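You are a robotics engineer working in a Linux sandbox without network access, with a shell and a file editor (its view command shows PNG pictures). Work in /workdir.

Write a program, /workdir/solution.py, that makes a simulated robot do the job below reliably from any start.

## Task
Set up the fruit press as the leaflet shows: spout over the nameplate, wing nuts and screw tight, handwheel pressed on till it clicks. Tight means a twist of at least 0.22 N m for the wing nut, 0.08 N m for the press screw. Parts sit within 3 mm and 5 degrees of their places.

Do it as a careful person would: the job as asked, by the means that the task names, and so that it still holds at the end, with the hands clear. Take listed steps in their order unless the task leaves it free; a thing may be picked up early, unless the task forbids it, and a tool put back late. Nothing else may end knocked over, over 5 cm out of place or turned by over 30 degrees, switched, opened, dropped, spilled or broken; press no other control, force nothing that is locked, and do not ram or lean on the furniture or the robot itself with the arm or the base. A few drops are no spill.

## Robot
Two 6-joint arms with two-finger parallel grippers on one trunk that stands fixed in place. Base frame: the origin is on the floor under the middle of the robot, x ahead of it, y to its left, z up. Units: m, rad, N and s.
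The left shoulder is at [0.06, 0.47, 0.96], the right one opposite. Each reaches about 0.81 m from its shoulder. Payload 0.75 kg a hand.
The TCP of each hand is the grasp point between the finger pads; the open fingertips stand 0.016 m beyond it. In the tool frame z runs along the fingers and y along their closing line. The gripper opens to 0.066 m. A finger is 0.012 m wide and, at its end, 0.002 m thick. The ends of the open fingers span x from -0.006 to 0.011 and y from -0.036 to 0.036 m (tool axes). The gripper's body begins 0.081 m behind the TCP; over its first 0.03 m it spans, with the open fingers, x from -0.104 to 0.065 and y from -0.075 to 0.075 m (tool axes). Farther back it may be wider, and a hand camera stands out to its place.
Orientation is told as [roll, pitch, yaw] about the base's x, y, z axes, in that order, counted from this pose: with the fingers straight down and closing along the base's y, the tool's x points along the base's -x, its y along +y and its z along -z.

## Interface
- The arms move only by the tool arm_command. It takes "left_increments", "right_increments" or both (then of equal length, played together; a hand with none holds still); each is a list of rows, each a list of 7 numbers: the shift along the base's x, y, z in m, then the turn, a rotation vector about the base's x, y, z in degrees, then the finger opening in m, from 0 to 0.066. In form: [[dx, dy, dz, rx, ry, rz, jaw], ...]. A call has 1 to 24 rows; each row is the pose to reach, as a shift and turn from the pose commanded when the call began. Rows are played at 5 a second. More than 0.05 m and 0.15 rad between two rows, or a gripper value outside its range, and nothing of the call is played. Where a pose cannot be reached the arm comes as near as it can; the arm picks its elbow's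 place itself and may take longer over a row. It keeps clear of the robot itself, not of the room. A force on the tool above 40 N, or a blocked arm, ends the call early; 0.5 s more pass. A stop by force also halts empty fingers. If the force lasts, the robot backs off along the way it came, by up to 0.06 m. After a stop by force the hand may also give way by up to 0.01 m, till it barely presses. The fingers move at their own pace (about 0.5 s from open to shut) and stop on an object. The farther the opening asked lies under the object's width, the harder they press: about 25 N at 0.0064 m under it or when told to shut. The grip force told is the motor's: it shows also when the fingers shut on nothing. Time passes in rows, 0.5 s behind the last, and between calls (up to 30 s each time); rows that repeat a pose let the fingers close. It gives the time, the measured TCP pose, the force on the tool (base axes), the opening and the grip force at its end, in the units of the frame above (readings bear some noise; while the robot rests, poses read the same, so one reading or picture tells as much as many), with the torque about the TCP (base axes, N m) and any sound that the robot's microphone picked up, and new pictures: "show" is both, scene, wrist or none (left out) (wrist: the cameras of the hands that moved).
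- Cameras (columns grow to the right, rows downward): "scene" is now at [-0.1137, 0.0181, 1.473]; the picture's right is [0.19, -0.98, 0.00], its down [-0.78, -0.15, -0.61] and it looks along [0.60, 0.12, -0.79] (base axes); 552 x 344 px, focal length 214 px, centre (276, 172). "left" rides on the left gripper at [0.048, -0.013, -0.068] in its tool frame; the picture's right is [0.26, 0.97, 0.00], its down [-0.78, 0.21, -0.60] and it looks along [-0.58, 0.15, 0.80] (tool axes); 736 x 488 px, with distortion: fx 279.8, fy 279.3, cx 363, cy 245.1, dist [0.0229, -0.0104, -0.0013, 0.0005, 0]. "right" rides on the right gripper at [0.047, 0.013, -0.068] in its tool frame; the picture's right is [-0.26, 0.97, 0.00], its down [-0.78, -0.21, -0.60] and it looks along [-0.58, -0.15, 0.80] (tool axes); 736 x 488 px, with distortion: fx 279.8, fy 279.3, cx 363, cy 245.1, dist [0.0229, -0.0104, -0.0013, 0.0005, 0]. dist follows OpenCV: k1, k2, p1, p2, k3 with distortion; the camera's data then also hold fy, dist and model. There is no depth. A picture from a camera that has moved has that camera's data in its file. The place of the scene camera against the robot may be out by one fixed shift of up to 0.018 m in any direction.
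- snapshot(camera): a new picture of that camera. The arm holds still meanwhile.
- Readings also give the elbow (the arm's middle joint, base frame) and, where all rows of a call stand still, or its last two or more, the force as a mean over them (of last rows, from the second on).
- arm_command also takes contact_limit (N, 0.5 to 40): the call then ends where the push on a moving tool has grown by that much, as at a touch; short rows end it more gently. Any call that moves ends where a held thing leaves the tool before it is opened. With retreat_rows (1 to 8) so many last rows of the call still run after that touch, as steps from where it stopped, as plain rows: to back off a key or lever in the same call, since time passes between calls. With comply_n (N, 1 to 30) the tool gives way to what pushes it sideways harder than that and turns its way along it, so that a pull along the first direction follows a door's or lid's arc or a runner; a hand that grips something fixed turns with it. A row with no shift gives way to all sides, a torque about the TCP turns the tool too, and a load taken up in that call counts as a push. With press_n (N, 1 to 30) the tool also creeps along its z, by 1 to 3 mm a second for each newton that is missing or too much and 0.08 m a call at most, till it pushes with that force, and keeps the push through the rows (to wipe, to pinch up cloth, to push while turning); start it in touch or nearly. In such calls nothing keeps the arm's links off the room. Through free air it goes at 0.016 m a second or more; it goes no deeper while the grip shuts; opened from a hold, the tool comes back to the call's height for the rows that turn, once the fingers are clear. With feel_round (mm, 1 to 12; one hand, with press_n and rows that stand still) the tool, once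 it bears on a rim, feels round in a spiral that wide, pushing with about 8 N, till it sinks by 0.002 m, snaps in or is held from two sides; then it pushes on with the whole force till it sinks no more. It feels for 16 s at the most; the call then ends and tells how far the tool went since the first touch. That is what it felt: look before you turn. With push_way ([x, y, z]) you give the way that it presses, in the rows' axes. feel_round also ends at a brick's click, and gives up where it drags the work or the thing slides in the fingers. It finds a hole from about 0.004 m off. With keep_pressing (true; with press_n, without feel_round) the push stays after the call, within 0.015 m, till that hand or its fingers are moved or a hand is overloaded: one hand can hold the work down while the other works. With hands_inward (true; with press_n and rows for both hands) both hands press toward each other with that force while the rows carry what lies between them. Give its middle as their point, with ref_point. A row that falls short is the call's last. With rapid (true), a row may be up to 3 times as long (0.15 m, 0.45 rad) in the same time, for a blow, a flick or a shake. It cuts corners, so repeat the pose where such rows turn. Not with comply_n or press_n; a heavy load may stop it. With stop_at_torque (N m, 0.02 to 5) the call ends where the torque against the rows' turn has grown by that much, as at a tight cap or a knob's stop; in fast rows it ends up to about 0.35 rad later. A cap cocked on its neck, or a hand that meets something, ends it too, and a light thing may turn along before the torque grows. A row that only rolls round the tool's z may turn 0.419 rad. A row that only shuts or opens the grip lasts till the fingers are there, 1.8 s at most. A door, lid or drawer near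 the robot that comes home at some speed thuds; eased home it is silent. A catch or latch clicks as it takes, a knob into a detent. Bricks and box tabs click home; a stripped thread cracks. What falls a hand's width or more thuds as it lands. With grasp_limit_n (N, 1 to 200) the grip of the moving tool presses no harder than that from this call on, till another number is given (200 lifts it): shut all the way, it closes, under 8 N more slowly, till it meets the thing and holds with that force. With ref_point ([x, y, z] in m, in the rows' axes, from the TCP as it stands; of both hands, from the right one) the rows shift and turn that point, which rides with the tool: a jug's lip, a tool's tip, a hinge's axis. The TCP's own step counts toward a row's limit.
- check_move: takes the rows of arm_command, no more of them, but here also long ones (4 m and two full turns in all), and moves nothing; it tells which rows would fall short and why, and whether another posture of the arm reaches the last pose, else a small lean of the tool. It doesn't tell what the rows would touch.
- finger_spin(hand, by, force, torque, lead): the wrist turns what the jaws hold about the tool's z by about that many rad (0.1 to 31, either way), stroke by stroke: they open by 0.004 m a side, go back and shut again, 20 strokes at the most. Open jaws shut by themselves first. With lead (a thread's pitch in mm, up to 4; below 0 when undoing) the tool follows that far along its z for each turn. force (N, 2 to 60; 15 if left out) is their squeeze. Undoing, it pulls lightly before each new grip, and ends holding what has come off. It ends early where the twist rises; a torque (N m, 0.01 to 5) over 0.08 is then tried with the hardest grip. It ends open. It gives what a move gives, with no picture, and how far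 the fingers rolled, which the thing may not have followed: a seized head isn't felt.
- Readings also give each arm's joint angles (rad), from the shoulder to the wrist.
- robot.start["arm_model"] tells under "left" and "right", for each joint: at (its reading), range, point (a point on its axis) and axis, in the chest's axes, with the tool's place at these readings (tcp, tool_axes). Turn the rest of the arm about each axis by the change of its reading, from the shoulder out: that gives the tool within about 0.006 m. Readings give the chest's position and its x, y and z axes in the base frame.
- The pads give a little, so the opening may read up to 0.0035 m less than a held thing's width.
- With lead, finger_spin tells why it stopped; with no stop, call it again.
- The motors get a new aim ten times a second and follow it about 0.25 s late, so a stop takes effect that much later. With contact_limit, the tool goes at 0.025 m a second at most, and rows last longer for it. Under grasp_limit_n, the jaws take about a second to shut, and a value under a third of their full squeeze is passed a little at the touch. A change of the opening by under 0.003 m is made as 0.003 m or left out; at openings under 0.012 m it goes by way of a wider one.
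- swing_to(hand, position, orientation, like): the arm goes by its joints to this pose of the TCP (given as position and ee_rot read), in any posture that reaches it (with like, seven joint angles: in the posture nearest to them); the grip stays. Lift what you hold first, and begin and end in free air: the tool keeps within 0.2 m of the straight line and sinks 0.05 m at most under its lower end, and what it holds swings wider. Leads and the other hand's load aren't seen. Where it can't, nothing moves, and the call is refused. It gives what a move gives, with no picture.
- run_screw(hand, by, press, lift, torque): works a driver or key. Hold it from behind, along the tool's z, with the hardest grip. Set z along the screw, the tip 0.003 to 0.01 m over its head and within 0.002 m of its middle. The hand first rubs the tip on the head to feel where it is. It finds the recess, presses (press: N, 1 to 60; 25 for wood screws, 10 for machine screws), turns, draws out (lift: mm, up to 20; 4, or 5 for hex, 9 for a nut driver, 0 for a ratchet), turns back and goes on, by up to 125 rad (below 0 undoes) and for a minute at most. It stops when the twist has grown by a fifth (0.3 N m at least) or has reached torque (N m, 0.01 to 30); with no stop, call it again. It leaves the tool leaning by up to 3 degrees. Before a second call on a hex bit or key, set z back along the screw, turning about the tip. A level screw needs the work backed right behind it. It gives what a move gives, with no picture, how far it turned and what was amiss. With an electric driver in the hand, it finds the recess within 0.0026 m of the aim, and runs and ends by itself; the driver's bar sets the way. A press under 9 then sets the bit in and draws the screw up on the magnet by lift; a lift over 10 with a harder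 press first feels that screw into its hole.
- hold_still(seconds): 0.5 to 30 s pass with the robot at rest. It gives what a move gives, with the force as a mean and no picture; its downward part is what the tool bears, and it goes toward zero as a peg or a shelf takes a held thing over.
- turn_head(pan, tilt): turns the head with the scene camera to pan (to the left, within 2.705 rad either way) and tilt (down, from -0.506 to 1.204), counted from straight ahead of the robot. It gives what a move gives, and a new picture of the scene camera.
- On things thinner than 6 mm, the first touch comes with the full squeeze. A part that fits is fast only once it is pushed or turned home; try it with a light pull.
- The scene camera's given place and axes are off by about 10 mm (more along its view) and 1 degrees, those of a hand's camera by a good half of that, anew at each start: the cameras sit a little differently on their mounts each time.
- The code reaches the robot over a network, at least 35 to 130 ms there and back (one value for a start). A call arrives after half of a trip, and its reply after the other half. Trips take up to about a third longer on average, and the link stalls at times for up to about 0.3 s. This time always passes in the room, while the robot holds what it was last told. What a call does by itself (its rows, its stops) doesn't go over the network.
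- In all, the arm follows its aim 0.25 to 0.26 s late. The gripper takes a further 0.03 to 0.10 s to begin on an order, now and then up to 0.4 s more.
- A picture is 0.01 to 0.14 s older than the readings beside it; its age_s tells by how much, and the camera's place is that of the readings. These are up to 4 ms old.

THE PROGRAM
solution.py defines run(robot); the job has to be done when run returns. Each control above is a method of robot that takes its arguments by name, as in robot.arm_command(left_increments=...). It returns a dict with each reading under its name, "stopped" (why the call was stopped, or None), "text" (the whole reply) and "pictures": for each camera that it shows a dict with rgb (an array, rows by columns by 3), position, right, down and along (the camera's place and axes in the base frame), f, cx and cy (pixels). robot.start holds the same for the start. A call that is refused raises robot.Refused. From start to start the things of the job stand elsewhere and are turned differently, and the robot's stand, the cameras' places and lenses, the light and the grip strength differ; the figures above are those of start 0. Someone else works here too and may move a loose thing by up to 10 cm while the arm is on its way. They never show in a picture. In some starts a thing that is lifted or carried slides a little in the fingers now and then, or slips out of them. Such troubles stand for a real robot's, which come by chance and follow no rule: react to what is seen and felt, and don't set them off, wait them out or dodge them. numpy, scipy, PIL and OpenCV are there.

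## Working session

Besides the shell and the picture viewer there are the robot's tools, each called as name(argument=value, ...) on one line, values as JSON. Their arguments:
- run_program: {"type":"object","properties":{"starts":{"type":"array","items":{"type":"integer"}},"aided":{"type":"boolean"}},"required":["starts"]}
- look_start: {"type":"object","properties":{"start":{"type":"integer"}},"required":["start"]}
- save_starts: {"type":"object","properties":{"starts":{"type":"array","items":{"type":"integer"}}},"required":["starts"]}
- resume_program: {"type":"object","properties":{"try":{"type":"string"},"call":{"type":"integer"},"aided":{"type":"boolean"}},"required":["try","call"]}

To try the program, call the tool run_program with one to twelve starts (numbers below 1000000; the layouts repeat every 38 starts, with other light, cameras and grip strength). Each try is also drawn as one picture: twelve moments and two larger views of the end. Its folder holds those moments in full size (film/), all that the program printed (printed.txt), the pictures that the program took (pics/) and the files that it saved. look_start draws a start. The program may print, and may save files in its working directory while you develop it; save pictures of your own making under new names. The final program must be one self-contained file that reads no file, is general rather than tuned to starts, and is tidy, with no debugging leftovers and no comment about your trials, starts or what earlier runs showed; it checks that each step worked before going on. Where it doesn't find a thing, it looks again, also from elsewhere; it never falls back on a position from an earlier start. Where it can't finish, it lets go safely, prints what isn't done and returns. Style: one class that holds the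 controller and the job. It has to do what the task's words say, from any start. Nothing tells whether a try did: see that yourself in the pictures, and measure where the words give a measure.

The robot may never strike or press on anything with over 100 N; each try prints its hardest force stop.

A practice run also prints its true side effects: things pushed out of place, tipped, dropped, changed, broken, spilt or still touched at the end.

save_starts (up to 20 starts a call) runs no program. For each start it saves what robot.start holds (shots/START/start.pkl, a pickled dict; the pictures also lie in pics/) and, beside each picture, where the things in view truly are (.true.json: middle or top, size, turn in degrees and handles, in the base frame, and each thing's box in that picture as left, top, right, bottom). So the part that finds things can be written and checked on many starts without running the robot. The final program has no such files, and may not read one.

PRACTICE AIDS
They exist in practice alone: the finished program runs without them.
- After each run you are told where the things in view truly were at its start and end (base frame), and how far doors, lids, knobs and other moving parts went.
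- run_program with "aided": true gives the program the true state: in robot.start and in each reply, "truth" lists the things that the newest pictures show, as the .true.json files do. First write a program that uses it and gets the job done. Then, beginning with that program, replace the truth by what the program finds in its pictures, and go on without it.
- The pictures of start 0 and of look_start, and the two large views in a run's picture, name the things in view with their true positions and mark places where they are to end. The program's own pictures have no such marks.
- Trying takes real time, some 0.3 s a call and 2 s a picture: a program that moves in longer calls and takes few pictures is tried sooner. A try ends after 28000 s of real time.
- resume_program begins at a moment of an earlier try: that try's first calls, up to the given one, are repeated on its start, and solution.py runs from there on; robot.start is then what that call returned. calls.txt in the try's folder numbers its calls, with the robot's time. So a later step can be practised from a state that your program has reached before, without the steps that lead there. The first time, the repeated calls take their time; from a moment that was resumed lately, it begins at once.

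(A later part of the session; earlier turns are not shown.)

View /workdir/dev/v.png

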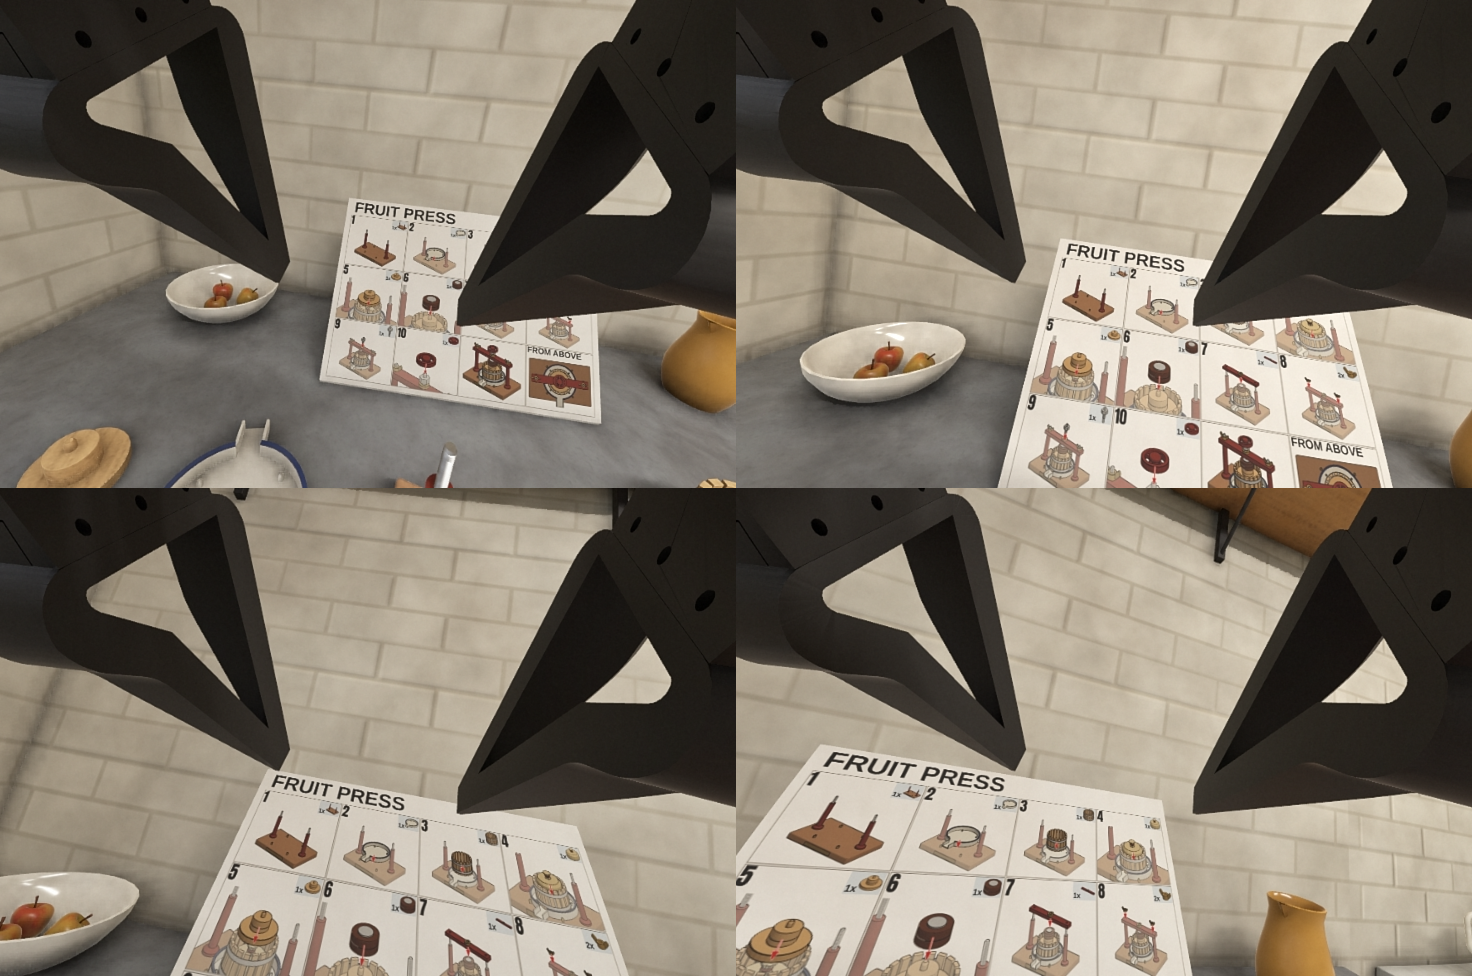

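```bash
cd /workdir; cat > dev/lib.py <<'E'
import numpy as np, pickle, json
from scipy.spatial.transform import Rotation as Rot
np.set_printoptions(precision=4,suppress=True,linewidth=170)
SH={'left':np.array([.06,.47,.96]),'right':np.array([.06,-.47,.96])}
SG={'left':-1,'right':1}
LO=np.array([-3.054,-1.815,0.25,-3.054,-1.83,-3.054]);HI=np.array([3.054,1.2217,3.1,3.054,2.199,3.054])
L1=np.hypot(.06,.3);A1=np.arctan2(.06,.3);L2=.3;L3=.1997
def Rx(a): c,s=np.cos(a),np.sin(a);return np.array([[1,0,0],[0,c,-s],[0,s,c]])
def Ry(a): c,s=np.cos(a),np.sin(a);return np.array([[c,0,s],[0,1,0],[-s,0,c]])
def Rz(a): c,s=np.cos(a),np.sin(a);return np.array([[c,-s,0],[s,c,0],[0,0,1]])
DOWN=Ry(np.pi)
def rv(R): return Rot.from_matrix(R).as_rotvec()
def ex(v): return Rot.from_rotvec(v).as_matrix()
def unit(v): v=np.asarray(v,float);return v/np.linalg.norm(v)
def fk(h,q):
    s=SG[h];W=Rz(s*q[0])
    wc=SH[h]+W@(Ry(q[1])@[.06,0,.3]+Ry(q[1]+q[2])@[0,0,.3])
    R=W@Ry(q[1]+q[2])@Rz(s*q[3])@Ry(q[4])@Rz(s*q[5])
    return wc+L3*R[:,2],R
def ik(h,p,R,flip=False):
    s=SG[h];w=p-L3*R[:,2]-SH[h];r=np.hypot(w[0],w[1]);d=np.linalg.norm(w)
    c=(d*d-L1*L1-L2*L2)/(2*L1*L2)
    if abs(c)>1: return None
    e=np.arccos(c);a=np.arctan2(r,w[2])-np.arctan2(L2*np.sin(e),L1+L2*np.cos(e))
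    q0=np.arctan2(w[1],w[0]);q1=a-A1;q2=e+A1
    M=(Rz(q0)@Ry(q1+q2)).T@R
    sg=-1 if flip else 1
    q4=sg*np.arccos(np.clip(M[2,2],-1,1));q3=np.arctan2(sg*M[1,2],sg*M[0,2]);q5=np.arctan2(sg*M[2,1],-sg*M[2,0])
    q=np.array([s*q0,q1,q2,s*q3,q4,s*q5])
    return q if np.all(q>=LO) and np.all(q<=HI) else None
def six(a): return np.array([a[0],a[1],a[3],a[4],a[5],a[6]])
def tool(h,p,tilt,spin=0,az=None):
    "tool leaning outward by tilt along azimuth az (default: away from the shoulder), spun about own z"
    if az is None: az=np.arctan2(p[1]-SH[h][1],p[0]-SH[h][0])
    return Rz(az)@Ry(-tilt)@DOWN@Rz(spin)
CAMP={'left':np.array([.048,-.013,-.068]),'right':np.array([.047,.013,-.068])}
class Dev:
    def __init__(s,robot):
        s.r=robot;s.last=robot.start;s.log=[];s.jaw={h:.066 for h in SH};s.n=0
        s.cmd={h:s.pose(h) for h in SH};s.truth={};s.take(robot.start,'start',{})
    def take(s,r,name,kw):
        for t in r.get('truth',[]) or []:
            if isinstance(t,dict): s.truth[t['name']+('L' if t['name']=='wing nut' and t['centre'][1]>0 else '')]=t
        s.log.append((s.n,name,kw,{k:v for k,v in r.items() if k!='pictures'},{c:{a:b for a,b in p.items() if a!='rgb'} for c,p in (r.get('pictures') or {}).items()},{h:(p.copy(),R.copy()) for h,(p,R) in s.cmd.items()}))
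    def call(s,name,**kw):
        r=getattr(s.r,name)(**kw);s.n+=1
        if 'left_position' in r: s.last=r
        s.take(r,name,kw);return r
    def save(s): pickle.dump(s.log,open('log.pkl','wb'))
    def pose(s,h): return np.array(s.last[h+'_position']),Rot.from_euler('xyz',s.last[h+'_ee_rot']).as_matrix()@DOWN
    def q(s,h): return six(s.last[h+'_joint angles'])
    def play(s,h,poses,jaw=None,show='none',**kw):
        if jaw is not None: s.jaw[h]=jaw
        for i in range(0,len(poses),24):
            p0,R0=s.cmd[h];ch=poses[i:i+24]
            rows=[[*map(float,p-p0),*map(float,np.degrees(rv(R@R0.T))),s.jaw[h]] for p,R in ch]
            s.cmd[h]=ch[-1]
            r=s.call('arm_command',**{h+'_increments':rows},show=show if i+24>=len(poses) else 'none',**kw)
            if r['stopped']:
                print('STOP',h,r['stopped']);s.cmd[h]=s.pose(h);break
        return r
    def line(s,h,p,R=None,step=.03,astep=.1,hold=0,**kw):
        p0,R0=s.cmd[h];R=R0 if R is None else R;p=np.array(p,float);w=rv(R@R0.T)
        n=int(max(1,np.ceil(np.linalg.norm(p-p0)/step),np.ceil(np.linalg.norm(w)/astep)))
        return s.play(h,[(p0+(p-p0)*t,ex(w*t)@R0) for t in list(np.arange(1,n+1)/n)+[1]*hold],**kw)
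    def joint(s,h,p,R,hold=0,**kw):
        q0=ik(h,*s.cmd[h]);q0=s.q(h) if q0 is None else q0;q1=ik(h,np.array(p,float),R)
        if q1 is None: print('unreachable',h,p);return None
        n=1
        while True:
            P=[fk(h,q0+(q1-q0)*t) for t in np.arange(n+1)/n];P[0]=s.cmd[h]
            if all(np.linalg.norm(a[0]-b[0])<.04 and np.linalg.norm(rv(a[1]@b[1].T))<.13 for a,b in zip(P,P[1:])): break
            n+=1
            if n>200: print('no path');return None
        return s.play(h,P[1:]+[P[-1]]*hold,**kw)
    def view(s,h,target,dist,tilt,spin=0,az=None,off=.2,**kw):
        R=tool(h,target,tilt,spin,az)
        d=unit([-np.sin(off),-CAMP[h][1]*8,np.cos(off)])
        p=np.array(target)-R@(CAMP[h]+d*dist)
        return s.joint(h,p,R,hold=2,show='wrist',**kw)
E
python3 - <<'E'
import sys;sys.path.insert(0,'/workdir/dev')
from lib import *
st=pickle.load(open('/workdir/shots/0/start.pkl','rb'))
for h in SH:
    q=six(st[h+'_joint angles']);p,R=fk(h,q);print(p,st[h+'_position'],Rot.from_matrix(R@DOWN.T).as_euler('xyz'),st[h+'_ee_rot'],ik(h,p,R),q)
    pic=st['pictures'][h];C=np.array([pic['right'],pic['down'],pic['along']]).T
    print(R.T@C,R.T@(pic['position']-p))
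p,R=fk('left',six([0.574, 0.705, 0.0, 1.025, -0.592, 0.374, 0.651]));print(p,Rot.from_matrix(R@DOWN.T).as_euler('xyz'))
for s in range(38):
    t=json.load(open(f'/workdir/shots/{s}/pics/000_scene.true.json'))['things']
    b=t[0];c=np.array(b['centre'][:2]);a=np.radians(b['yaw']);e=np.array([np.cos(a),np.sin(a)])*.1
    D=lambda p:[round(float(np.linalg.norm(p-SH[h][:2])),2) for h in SH]
    print(s,b['yaw'],'ctr',D(c),'posts',D(c+e),D(c-e),' '.join(f"{x['name'][-5:]}:{min(D(np.array(x['centre'][:2])))}" for x in t[1:12]))
E
cat > solution.py <<'E'
import sys; sys.path.insert(0,'/workdir/dev')
from lib import *
def run(robot):
    d=Dev(robot); print(robot.start['truth'])
    T=d.truth; print(T.keys())
    for h in SH:
        p,R=d.cmd[h]; d.line(h,[p[0],p[1],1.08])
    p=np.array([.3,-.45,1.1]); d.joint('right',p,tool('right',p,0.2))
    for y,z in ((.12,.93),(.02,.93),(-.08,.93),(.12,.86),(.02,.86),(-.08,.86),(.12,.80),(.0,.80),(-.12,.80)):
        x=.66+(z-.74)*.55
        if z<.85: d.view('left',[x,y,z],.22,.6,az=-0.2,off=.25)
        else: d.view('left',[x,y,z],.17,.8,az=-0.2,off=.25)
        print(d.n,y,z)
    d.save()
E
```

```text
[0.3123 0.166  1.0507] [0.3121, 0.1665, 1.0506] [ 0.0118  0.0099 -0.0039] [0.012, 0.009, -0.004] [ 0.878  0.129  1.44  -0.     1.588  0.874] [0.878 0.129 1.44  0.    1.588 0.874]
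[[ 0.2568 -0.7755 -0.5767]
 [ 0.9665  0.206   0.1533]
 [-0.     -0.5968  0.8024]] [ 0.0469 -0.0131 -0.0674]
[ 0.3312 -0.118   0.9938] [0.3313, -0.1185, 0.9939] [-0.0119  0.0131  0.0046] [-0.01, 0.012, 0.004] [0.913 0.314 1.368 0.003 1.477 0.908] [0.913 0.314 1.368 0.003 1.477 0.908]
[[-0.2577 -0.7756 -0.5763]
 [ 0.9663 -0.2069 -0.1536]
 [-0.0001 -0.5963  0.8028]] [ 0.0472  0.012  -0.0673]
[0.6785 0.1185 1.0128] [ 0.0251 -1.1073 -0.3721]
0 -100.0 ctr [0.64, 0.76] posts [0.69, 0.68] [0.61, 0.85] e pan:0.58 asket:0.7 p bag:0.64 plate:0.57 block:0.4  beam:0.54 g nut:0.37 g nut:0.43 screw:0.54 wheel:0.5 older:0.57
1 -94.0 ctr [0.69, 0.63] posts [0.76, 0.56] [0.62, 0.7] e pan:0.58 asket:0.28 p bag:0.51 plate:0.44 block:0.38  beam:0.55 g nut:0.32 g nut:0.55 screw:0.4 wheel:0.35 older:0.41
2 106.0 ctr [0.64, 0.67] posts [0.56, 0.73] [0.73, 0.63] e pan:0.48 asket:0.45 p bag:0.53 plate:0.28 block:0.32  beam:0.5 g nut:0.38 g nut:0.4 screw:0.24 wheel:0.3 older:0.37
3 -94.0 ctr [0.66, 0.59] posts [0.74, 0.52] [0.59, 0.67] e pan:0.51 asket:0.53 p bag:0.55 plate:0.32 block:0.46  beam:0.53 g nut:0.4 g nut:0.29 screw:0.31 wheel:0.26 older:0.37
4 179.0 ctr [0.6, 0.76] posts [0.53, 0.7] [0.69, 0.82] e pan:0.52 asket:0.61 p bag:0.55 plate:0.41 block:0.37  beam:0.5 g nut:0.3 g nut:0.4 screw:0.4 wheel:0.47 older:0.46
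5 -81.0 ctr [0.64, 0.65] posts [0.73, 0.6] [0.56, 0.72] e pan:0.49 asket:0.49 p bag:0.23 plate:0.38 block:0.31  beam:0.42 g nut:0.47 g nut:0.51 screw:0.27 wheel:0.37 older:0.37
6 -101.0 ctr [0.68, 0.65] posts [0.74, 0.57] [0.63, 0.73] e pan:0.59 asket:0.55 p bag:0.55 plate:0.42 block:0.42  beam:0.51 g nut:0.49 g nut:0.35 screw:0.45 wheel:0.27 older:0.41
7 -35.0 ctr [0.69, 0.55] posts [0.78, 0.58] [0.59, 0.54] e pan:0.58 asket:0.51 p bag:0.54 plate:0.37 block:0.44  beam:0.46 g nut:0.34 g nut:0.42 screw:0.36 wheel:0.23 older:0.35
8 73.0 ctr [0.67, 0.57] posts [0.62, 0.66] [0.73, 0.48] e pan:0.46 asket:0.49 p bag:0.48 plate:0.26 block:0.26  beam:0.44 g nut:0.63 g nut:0.33 screw:0.39 wheel:0.27 older:0.32
9 13.0 ctr [0.62, 0.59] posts [0.66, 0.67] [0.58, 0.51] e pan:0.46 asket:0.54 p bag:0.28 plate:0.24 block:0.48  beam:0.44 g nut:0.44 g nut:0.44 screw:0.45 wheel:0.18 older:0.32
10 -107.0 ctr [0.62, 0.84] posts [0.65, 0.75] [0.6, 0.93] e pan:0.56 asket:0.7 p bag:0.42 plate:0.4 block:0.31  beam:0.45 g nut:0.45 g nut:0.37 screw:0.57 wheel:0.68 older:0.53
11 13.0 ctr [0.66, 0.54] posts [0.7, 0.63] [0.63, 0.46] e pan:0.52 asket:0.44 p bag:0.46 plate:0.28 block:0.37  beam:0.44 g nut:0.41 g nut:0.33 screw:0.21 wheel:0.28 older:0.35
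12 -91.0 ctr [0.65, 0.66] posts [0.73, 0.59] [0.59, 0.74] e pan:0.51 asket:0.68 p bag:0.51 plate:0.31 block:0.41  beam:0.52 g nut:0.68 g nut:0.5 screw:0.42 wheel:0.29 older:0.43
13 -86.0 ctr [0.66, 0.62] posts [0.75, 0.56] [0.59, 0.69] e pan:0.52 asket:0.51 p bag:0.4 plate:0.38 block:0.38  beam:0.37 g nut:0.49 g nut:0.25 screw:0.43 wheel:0.55 older:0.37
14 -83.0 ctr [0.67, 0.61] posts [0.76, 0.55] [0.59, 0.68] e pan:0.53 asket:0.61 p bag:0.34 plate:0.48 block:0.29  beam:0.53 g nut:0.4 g nut:0.41 screw:0.61 wheel:0.45 older:0.41
15 -90.0 ctr [0.77, 0.64] posts [0.85, 0.58] [0.7, 0.7] e pan:0.64 asket:0.57 p bag:0.55 plate:0.46 block:0.56  beam:0.46 g nut:0.6 g nut:0.41 screw:0.37 wheel:0.4 older:0.45
16 -91.0 ctr [0.6, 0.64] posts [0.68, 0.57] [0.53, 0.72] e pan:0.53 asket:0.62 p bag:0.59 plate:0.38 block:0.45  beam:0.49 g nut:0.47 g nut:0.69 screw:0.39 wheel:0.39 older:0.43
17 -78.0 ctr [0.5, 0.73] posts [0.59, 0.66] [0.43, 0.8] e pan:0.43 asket:0.58 p bag:0.4 plate:0.46 block:0.28  beam:0.45 g nut:0.29 g nut:0.6 screw:0.69 wheel:0.35 older:0.45
18 -95.0 ctr [0.62, 0.57] posts [0.7, 0.49] [0.55, 0.66] e pan:0.51 asket:0.27 p bag:0.48 plate:0.31 block:0.3  beam:0.5 g nut:0.48 g nut:0.43 screw:0.49 wheel:0.35 older:0.39
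19 -96.0 ctr [0.65, 0.66] posts [0.72, 0.59] [0.59, 0.74] e pan:0.52 asket:0.26 p bag:0.57 plate:0.46 block:0.36  beam:0.4 g nut:0.43 g nut:0.51 screw:0.31 wheel:0.48 older:0.31
20 -116.0 ctr [0.66, 0.7] posts [0.69, 0.6] [0.64, 0.79] e pan:0.5 asket:0.58 p bag:0.62 plate:0.33 block:0.34  beam:0.49 g nut:0.35 g nut:0.47 screw:0.42 wheel:0.38 older:0.43
21 -90.0 ctr [0.59, 0.69] posts [0.66, 0.62] [0.53, 0.77] e pan:0.47 asket:0.54 p bag:0.51 plate:0.27 block:0.31  beam:0.47 g nut:0.4 g nut:0.32 screw:0.37 wheel:0.38 older:0.42
22 -91.0 ctr [0.55, 0.68] posts [0.63, 0.6] [0.49, 0.76] e pan:0.46 asket:0.39 p bag:0.59 plate:0.28 block:0.58  beam:0.67 g nut:0.4 g nut:0.49 screw:0.31 wheel:0.4 older:0.42
23 -88.0 ctr [0.77, 0.69] posts [0.85, 0.64] [0.7, 0.76] e pan:0.65 asket:0.66 p bag:0.63 plate:0.42 block:0.55  beam:0.59 g nut:0.48 g nut:0.45 screw:0.39 wheel:0.46 older:0.5
24 174.0 ctr [0.75, 0.67] posts [0.68, 0.6] [0.83, 0.75] e pan:0.54 asket:0.63 p bag:0.55 plate:0.46 block:0.34  beam:0.54 g nut:0.41 g nut:0.49 screw:0.38 wheel:0.36 older:0.48
25 -95.0 ctr [0.66, 0.54] posts [0.74, 0.46] [0.58, 0.62] e pan:0.49 asket:0.46 p bag:0.26 plate:0.24 block:0.4  beam:0.41 g nut:0.42 screw:0.23 wheel:0.28 older:0.3 aflet:0.77
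26 -82.0 ctr [0.51, 0.73] posts [0.58, 0.65] [0.44, 0.81] e pan:0.44 asket:0.6 p bag:0.57 plate:0.27 block:0.28  beam:0.36 g nut:0.43 screw:0.51 wheel:0.51 older:0.45
27 -68.0 ctr [0.71, 0.58] posts [0.81, 0.55] [0.62, 0.62] e pan:0.57 asket:0.47 p bag:0.6 plate:0.37 block:0.53  beam:0.29 g nut:0.42 g nut:0.41 screw:0.33 wheel:0.32 older:0.35
28 178.0 ctr [0.52, 0.71] posts [0.44, 0.66] [0.6, 0.76] e pan:0.37 asket:0.54 p bag:0.52 plate:0.31 block:0.2  beam:0.35 g nut:0.49 g nut:0.53 screw:0.44 wheel:0.23 older:0.38
29 -93.0 ctr [0.75, 0.64] posts [0.82, 0.58] [0.68, 0.71] e pan:0.54 asket:0.56 p bag:0.68 plate:0.43 block:0.35  beam:0.5 g nut:0.56 g nut:0.69 screw:0.38 wheel:0.35 older:0.46
30 -88.0 ctr [0.67, 0.7] posts [0.74, 0.63] [0.6, 0.77] e pan:0.57 asket:0.54 p bag:0.55 plate:0.49 block:0.39  beam:0.54 g nut:0.37 g nut:0.3 screw:0.66 wheel:0.29 older:0.43
31 90.0 ctr [0.71, 0.63] posts [0.64, 0.7] [0.79, 0.57] e pan:0.55 asket:0.52 p bag:0.53 plate:0.32 block:0.41  beam:0.47 g nut:0.42 g nut:0.34 screw:0.43 wheel:0.41 older:0.41
32 -146.0 ctr [0.65, 0.62] posts [0.64, 0.52] [0.67, 0.72] e pan:0.5 asket:0.51 p bag:0.49 plate:0.28 block:0.39  beam:0.49 g nut:0.35 g nut:0.34 screw:0.28 wheel:0.38 older:0.37
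33 81.0 ctr [0.66, 0.63] posts [0.61, 0.71] [0.73, 0.55] e pan:0.49 asket:0.59 p bag:0.6 plate:0.42 block:0.35  beam:0.5 g nut:0.38 g nut:0.55 screw:0.3 wheel:0.3 older:0.41
34 -83.0 ctr [0.58, 0.68] posts [0.66, 0.61] [0.51, 0.75] e pan:0.48 asket:0.59 p bag:0.41 plate:0.47 block:0.29  beam:0.42 g nut:0.3 g nut:0.65 screw:0.49 wheel:0.47 older:0.46
35 -95.0 ctr [0.63, 0.66] posts [0.7, 0.59] [0.58, 0.75] e pan:0.56 asket:0.59 p bag:0.47 plate:0.28 block:0.42  beam:0.49 g nut:0.38 g nut:0.36 screw:0.27 wheel:0.4 older:0.43
36 65.0 ctr [0.61, 0.68] posts [0.59, 0.78] [0.65, 0.59] e pan:0.46 asket:0.62 p bag:0.49 plate:0.31 block:0.43  beam:0.44 g nut:0.26 g nut:0.34 screw:0.5 wheel:0.31 older:0.42
37 170.0 ctr [0.6, 0.66] posts [0.52, 0.62] [0.68, 0.72] e pan:0.5 asket:0.57 p bag:0.41 plate:0.25 block:0.3  beam:0.45 g nut:0.34 g nut:0.37 screw:0.57 wheel:0.48 older:0.42
```

run_program(starts=[8], aided=true)

```text
start 8: the program ran to its end; ended at 9 s after 5 calls; force stops 0; side effects: none; picture: runs/005_start8/film.png
truly, at the start (base frame, m): press base middle [0.461, -0.066, 0.833], turned 73.0 degrees; juice pan middle [0.476, 0.267, 0.752], turned -38.0 degrees; slatted basket middle [0.523, -0.296, 0.775], turned 83.0 degrees; apple pulp bag middle [0.541, -0.502, 0.77], turned -175.0 degrees; pressing plate middle [0.317, 0.457, 0.763], turned 115.0 degrees; thrust block middle [0.235, 0.274, 0.753], turned 81.0 degrees; press beam middle [0.246, 0.073, 0.752], turned 123.0 degrees; wing nut middle [0.584, 0.117, 0.75], turned -38.0 degrees; wing nut middle [0.245, -0.198, 0.75], turned -82.0 degrees; press screw middle [0.223, -0.118, 0.751], turned -51.0 degrees; handwheel middle [0.332, -0.471, 0.75], turned -147.0 degrees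; screw holder middle [0.346, -0.325, 0.765], turned -90.0 degrees; fruit press leaflet middle [0.733, 0.02, 0.873], turned -90.0 degrees; juice pitcher middle [0.752, -0.472, 0.815], turned -70.0 degrees
truly, at the end (base frame, m): press base middle [0.461, -0.066, 0.833], turned 73.0 degrees; juice pan middle [0.476, 0.267, 0.752], turned -38.0 degrees; slatted basket middle [0.523, -0.296, 0.775], turned 83.0 degrees; apple pulp bag middle [0.541, -0.502, 0.77], turned -175.0 degrees; pressing plate middle [0.317, 0.457, 0.763], turned 115.0 degrees; thrust block middle [0.235, 0.274, 0.753], turned 81.0 degrees; press beam middle [0.246, 0.073, 0.752], turned 123.0 degrees; wing nut middle [0.584, 0.117, 0.75], turned -38.0 degrees; wing nut middle [0.245, -0.198, 0.75], turned -82.0 degrees; press screw middle [0.223, -0.118, 0.751], turned -51.0 degrees; handwheel middle [0.332, -0.471, 0.75], turned -147.0 degrees; fruit press leaflet middle [0.733, 0.02, 0.873], turned -90.0 degrees; crab apple middle [0.763, 0.39, 0.761], turned -131.0 degrees; crab apple middle [0.717, 0.43, 0.762], turned 17.0 degrees; windfall basin middle [0.746, 0.425, 0.77], turned -130.0 degrees; screw holder middle [0.346, -0.325, 0.765], turned -90.0 degrees
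 pan', 'centre': [0.476, 0.267, 0.752], 'size': [0.14, 0.17, 0.024], 'yaw': -38.0, 'tilt': 0, 'foot_top_z': [0.74, 0.764]}, {'name': 'slatted basket', 'centre': [0.523, -0.296, 0.775], 'size': [0.102, 0.102, 0.07], 'yaw': 83.0, 'tilt': 0, 'foot_top_z': [0.74, 0.81]}, {'name': 'apple pulp bag', 'centre': [0.541, -0.502, 0.77], 'size': [0.08, 0.08, 0.06], 'yaw': -175.0, 'tilt': 0, 'foot_top_z': [0.74, 0.8]}, {'name': 'pressing plate', 'centre': [0.317, 0.457, 0.763], 'size': [0.083, 0.083, 0.046], 'yaw': 115.0, 'tilt': 0, 'foot_top_z': [0.74, 0.786]}, {'name': 'thrust block', 'centre': [0.235, 0.274, 0.753], 'size': [0.05, 0.05, 0.026], 'yaw': 81.0, 'tilt': 0, 'foot_top_z': [0.74, 0.766]}, {'name': 'press beam', 'centre': [0.246, 0.073, 0.752], 'size': [0.236, 0.032, 0.024], 'yaw': 123.0, 'tilt': 0, 'foot_top_z': [0.74, 0.764]}, {'name': 'wing nut', 'centre': [0.584, 0.117, 0.75], 'size': [0.041, 0.018, 0.02], 'yaw': -38.0, 'tilt': 0, 'foot_top_z': [0.74, 0.76]}, {'name': 'wing nut', 'centre': [0.245, -0.198, 0.75], 'size': [0.041, 0.018, 0.02], 'yaw': -82.0, 'tilt': 0, 'foot_top_z': [0.74, 0.76]}, {'name': 'press screw', 'centre': [0.223, -0.118, 0.751], 'size': [0.025, 0.029, 0.067], 'yaw': -51.0, 'tilt': 79, 'foot_top_z': [0.732, 0.77]}, {'name': 'handwheel', 'centre': [0.332, -0.471, 0.75], 'size': [0.054, 0.054, 0.02], 'yaw': -147.0, 'tilt': 0, 'foot_top_z': [0.74, 0.76]}, {'name': 'screw holder', 'centre': [0.346, -0.325, 0.765], 'size': [0.05, 0.05, 0.05], 'yaw': -90.0, 'tilt': 0, 'foot_top_z': [0.74, 0.79]}, {'name': 'fruit press leaflet', 'centre': [0.733, 0.02, 0.873], 'size': [0.42, 0.193, 0.265], 'yaw': -90.0, 'tilt': 0, 'foot_top_z': [0.74, 1.005]}, {'name': 'juice pitcher', 'centre': [0.752, -0.472, 0.815], 'size': [0.134, 0.095, 0.151], 'yaw': -70.0, 'tilt':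 0, 'foot_top_z': [0.74, 0.891], 'handles': [[0.772, -0.528, 0.831]]}]
dict_keys(['press base', 'juice pan', 'slatted basket', 'apple pulp bag', 'pressing plate', 'thrust block', 'press beam', 'wing nutL', 'wing nut', 'press screw', 'handwheel', 'screw holder', 'fruit press leaflet', 'juice pitcher'])
unreachable left [0.7004 0.1283 1.0012]
3 0.12 0.93
unreachable left [0.7004 0.0283 1.0012]
3 0.02 0.93
unreachable left [ 0.7004 -0.0717  1.0012]
3 -0.08 0.93
4 0.12 0.86
unreachable left [0.6619 0.0283 0.9312]
4 0.02 0.86
unreachable left [ 0.6619 -0.0717  0.9312]
4 -0.08 0.86
5 0.12 0.8
unreachable left [0.6064 0.0076 0.9154]
5 0.0 0.8
unreachable left [ 0.6064 -0.1124  0.9154]
5 -0.12 0.8
```

```bash
cd /workdir; cat >> dev/lib.py <<'E'
def vpose(h,target,dist,tilt,spin=0,az=None,off=.2):
    R=tool(h,target,tilt,spin,az)
    d=unit([-np.sin(off),-CAMP[h][1]*8,np.cos(off)])
    return np.array(target)-R@(CAMP[h]+d*dist),R
E
cat > solution.py <<'E'
import sys; sys.path.insert(0,'/workdir/dev')
from lib import *
def run(robot):
    d=Dev(robot); T=dict(d.truth); notes=[]
    def up(h,z=1.05):
        p,R=d.cmd[h]
        for k in np.arange(0,1,.1):
            q=p+k*.3*unit(np.r_[SH[h][:2]-p[:2],0]); q[2]=max(p[2],z)
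            if ik(h,q,R) is not None: return d.line(h,q)
    def park(h):
        up(h); p=np.array([.3,.5*-SG[h],1.08]); d.joint(h,p,tool(h,p,0.2))
    def V(h,name,t,dist,tilt,spin=0,az=None,off=.25):
        p,R=vpose(h,t,dist,tilt,spin,az,off)
        if ik(h,p,R) is None: print('no',name,tilt,spin); return
        d.joint(h,p,R,hold=2,show='wrist'); notes.append((d.n,h,name))
    park('right'); park('left')
    for h,ys in (('left',(.14,.05)),('right',(-.1,-.02))):
        for y in ys:
            for z in (.94,.87,.8):
                x=.66+(z-.74)*.55
                V(h,'leaf',[x,y,z],.19 if z>.85 else .22,1.0 if z>.85 else .8,az=SG[h]*.45)
        park(h)
    for n in ('juice pan','pressing plate','thrust block','press beam','wing nutL','slatted basket','apple pulp bag','handwheel','screw holder','wing nut','press screw'):
        c=np.array(T[n]['centre']); h='left' if c[1]>0 else 'right'
        if n=='slatted basket': park('left')
        big=n in('juice pan','slatted basket','press beam')
        for tilt,spin in ((0.0,0),(0.35,0),(0.8,0)):
            if n=='wing nutL' and tilt>.5: continue
            V(h,n,c,.19 if big else .14 if tilt<.5 else .16,tilt,spin)
        up(h,1.0)
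    c=np.array(T['press base']['centre']);c[2]=.76
    V('right','base',c,.3,.3);V('right','base',c,.3,.7)
    a=np.radians(T['press base']['yaw']);e=np.array([np.cos(a),np.sin(a),0])
    V('right','post',c-e*.1+[0,0,.15],.13,.2);V('right','post',c-e*.1+[0,0,.15],.13,.8);V('right','post',c-e*.1+[0,0,.1],.2,1.1)
    park('right')
    V('left','base',c,.33,.6)
    d.save(); json.dump(notes,open('notes.json','w'))
E
```

```text
(no output)
```

run_program(starts=[8], aided=true)

```text
start 8: the program ran to its end; ended at 128 s after 61 calls; force stops 0; side effects: none; picture: runs/006_start8/film.png
truly, at the start (base frame, m): press base middle [0.461, -0.066, 0.833], turned 73.0 degrees; juice pan middle [0.476, 0.267, 0.752], turned -38.0 degrees; slatted basket middle [0.523, -0.296, 0.775], turned 83.0 degrees; apple pulp bag middle [0.541, -0.502, 0.77], turned -175.0 degrees; pressing plate middle [0.317, 0.457, 0.763], turned 115.0 degrees; thrust block middle [0.235, 0.274, 0.753], turned 81.0 degrees; press beam middle [0.246, 0.073, 0.752], turned 123.0 degrees; wing nut middle [0.584, 0.117, 0.75], turned -38.0 degrees; wing nut middle [0.245, -0.198, 0.75], turned -82.0 degrees; press screw middle [0.223, -0.118, 0.751], turned -51.0 degrees; handwheel middle [0.332, -0.471, 0.75], turned -147.0 degrees; screw holder middle [0.346, -0.325, 0.765], turned -90.0 degrees; fruit press leaflet middle [0.733, 0.02, 0.873], turned -90.0 degrees; juice pitcher middle [0.752, -0.472, 0.815], turned -70.0 degrees
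truly, at the end (base frame, m): press base middle [0.462, -0.066, 0.833], turned 74.0 degrees; juice pan middle [0.476, 0.267, 0.752], turned -38.0 degrees; slatted basket middle [0.523, -0.296, 0.775], turned 83.0 degrees; apple pulp bag middle [0.541, -0.502, 0.77], turned -175.0 degrees; pressing plate middle [0.317, 0.457, 0.763], turned 115.0 degrees; thrust block middle [0.235, 0.274, 0.753], turned 81.0 degrees; press beam middle [0.246, 0.073, 0.752], turned 123.0 degrees; wing nut middle [0.584, 0.117, 0.75], turned -38.0 degrees; wing nut middle [0.245, -0.198, 0.75], turned -82.0 degrees; press screw middle [0.223, -0.118, 0.751], turned -51.0 degrees; handwheel middle [0.332, -0.471, 0.75], turned -147.0 degrees; screw holder middle [0.346, -0.325, 0.765], turned -90.0 degrees; fruit press leaflet middle [0.733, 0.02, 0.873], turned -90.0 degrees
no juice pan 0.8 0
no pressing plate 0.8 0
no thrust block 0.8 0
no press beam 0.8 0
no wing nutL 0.0 0
no slatted basket 0.8 0
no apple pulp bag 0.8 0
no handwheel 0.8 0
no screw holder 0.8 0
no wing nut 0.8 0
no press screw 0.8 0
no post 1.1 0
```

```bash
cd /workdir; cat > dev/mos.py <<'E'
import sys,cv2,numpy as np,glob,os
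def mosaic(files,out,cols=3,crop=None,scale=1,rot=True):
    ims=[]
    for f in files:
        im=cv2.imread(f) if isinstance(f,str) else f
        if crop: im=im[crop[1]:crop[3],crop[0]:crop[2]]
        if rot: im=cv2.rotate(im,cv2.ROTATE_180)
        im=cv2.resize(im,None,fx=scale,fy=scale,interpolation=cv2.INTER_CUBIC if scale>1 else cv2.INTER_AREA)
        if isinstance(f,str): cv2.putText(im,os.path.basename(f)[:-4],(3,14),0,.5,(0,255,255),1)
        ims.append(im)
    H=max(i.shape[0] for i in ims);W=max(i.shape[1] for i in ims)
    ims=[cv2.copyMakeBorder(i,0,H-i.shape[0],0,W-i.shape[1],cv2.BORDER_CONSTANT) for i in ims]
    while len(ims)%cols: ims.append(ims[0]*0)
    cv2.imwrite(out,np.vstack([np.hstack(ims[i:i+cols]) for i in range(0,len(ims),cols)]))
E
cat runs/006_start8/notes.json; python3 - <<'E'
import sys,json;sys.path.insert(0,'/workdir/dev')
from mos import *
N=json.load(open('/workdir/runs/006_start8/notes.json'))
F=lambda s:[f'/workdir/runs/006_start8/pics/{n:03d}_{h}.png' for n,h,k in N if s(k)]
mosaic(F(lambda k:k=='leaf')[:6],'/workdir/dev/v.png',2,(0,0,736,280),1.3)
mosaic(F(lambda k:k=='leaf')[6:],'/workdir/dev/v2.png',2,(0,0,736,280),1.3)
E
```

```text
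[[5, "left", "leaf"], [6, "left", "leaf"], [7, "left", "leaf"], [8, "left", "leaf"], [9, "left", "leaf"], [10, "left", "leaf"], [13, "right", "leaf"], [14, "right", "leaf"], [15, "right", "leaf"], [16, "right", "leaf"], [17, "right", "leaf"], [18, "right", "leaf"], [21, "left", "juice pan"], [22, "left", "juice pan"], [24, "left", "pressing plate"], [25, "left", "pressing plate"], [27, "left", "thrust block"], [28, "left", "thrust block"], [30, "left", "press beam"], [31, "left", "press beam"], [33, "left", "wing nutL"], [37, "right", "slatted basket"], [38, "right", "slatted basket"], [40, "right", "apple pulp bag"], [41, "right", "apple pulp bag"], [43, "right", "handwheel"], [44, "right", "handwheel"], [46, "right", "screw holder"], [47, "right", "screw holder"], [49, "right", "wing nut"], [50, "right", "wing nut"], [52, "right", "press screw"], [53, "right", "press screw"], [55, "right", "base"], [56, "right", "base"], [57, "right", "post"], [58, "right", "post"], [61, "left", "base"]][ WARN:0@0.010] global loadsave.cpp:275 findDecoder imread_('/workdir/runs/006_start8/pics/005_left.png'): can't open/read file: check file path/integrity
Traceback (most recent call last):
  File "<stdin>", line 5, in <module>
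  File "/workdir/dev/mos.py", line 6, in mosaic
    if crop: im=im[crop[1]:crop[3],crop[0]:crop[2]]
                ~~^^^^^^^^^^^^^^^^^^^^^^^^^^^^^^^^^
TypeError: 'NoneType' object is not subscriptable
```

View /workdir/dev/v.png

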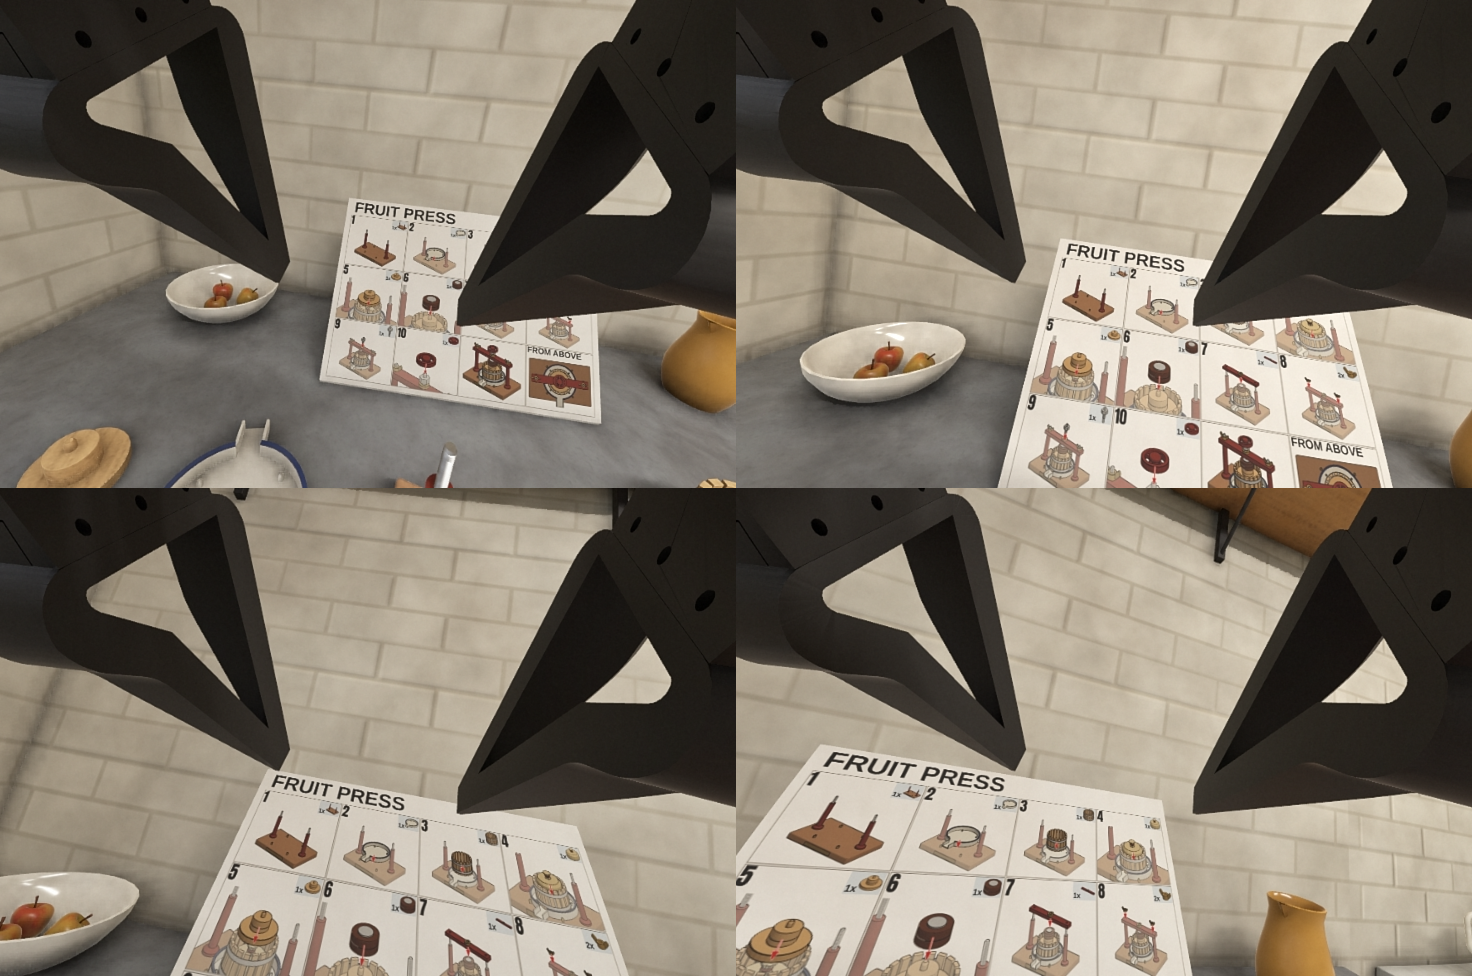

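View /workdir/dev/v2.png

```text
The path /workdir/dev/v2.png does not exist. Please provide a valid path.
```

```bash
cd /workdir; ls runs/006_start8/pics | grep png | tr '\n' ' '; ls runs/006_start8; df -h /workdir | tail -1
```

```text
000_left.png 000_right.png 000_scene.png 006_left.png 007_left.png 009_left.png 010_left.png 011_left.png 012_left.png 017_right.png 018_right.png 020_right.png 021_right.png 022_right.png 024_right.png 028_left.png 029_left.png 032_left.png 033_left.png 036_left.png 037_left.png 040_left.png 041_left.png 044_left.png 049_right.png 051_right.png 053_right.png 055_right.png 057_right.png 059_right.png 061_right.png 063_right.png 065_right.png 067_right.png 069_right.png 071_right.png 073_right.png 074_right.png 076_right.png 077_right.png 081_left.png calls.txt
film
film.png
log.pkl
notes.json
pics
printed.txt
solution.py
/dev/vda        252G  1.6G   80G   2% /
```

```bash
cd /workdir; tail -3 runs/006_start8/calls.txt; cat >> dev/mos.py <<'E'
def pics(run):
    return sorted(f for f in glob.glob(f'/workdir/runs/{run}/pics/*.png') if not os.path.basename(f).startswith('000'))
E
python3 - <<'E'
import sys,json;sys.path.insert(0,'/workdir/dev')
from mos import *
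N=json.load(open('/workdir/runs/006_start8/notes.json'));P=pics('006_start8');print(len(N),len(P))
F=lambda s:[p for p,(n,h,k) in zip(P,N) if s(k)]
mosaic(F(lambda k:k=='leaf')[:6],'/workdir/dev/v.png',2,(0,0,736,280),1.3)
mosaic(F(lambda k:k=='leaf')[6:],'/workdir/dev/v2.png',2,(0,0,736,280),1.3)
E
```

```text
59 121.1 s arm_command
60 123.9 s arm_command
61 128.0 s arm_command
38 38
```

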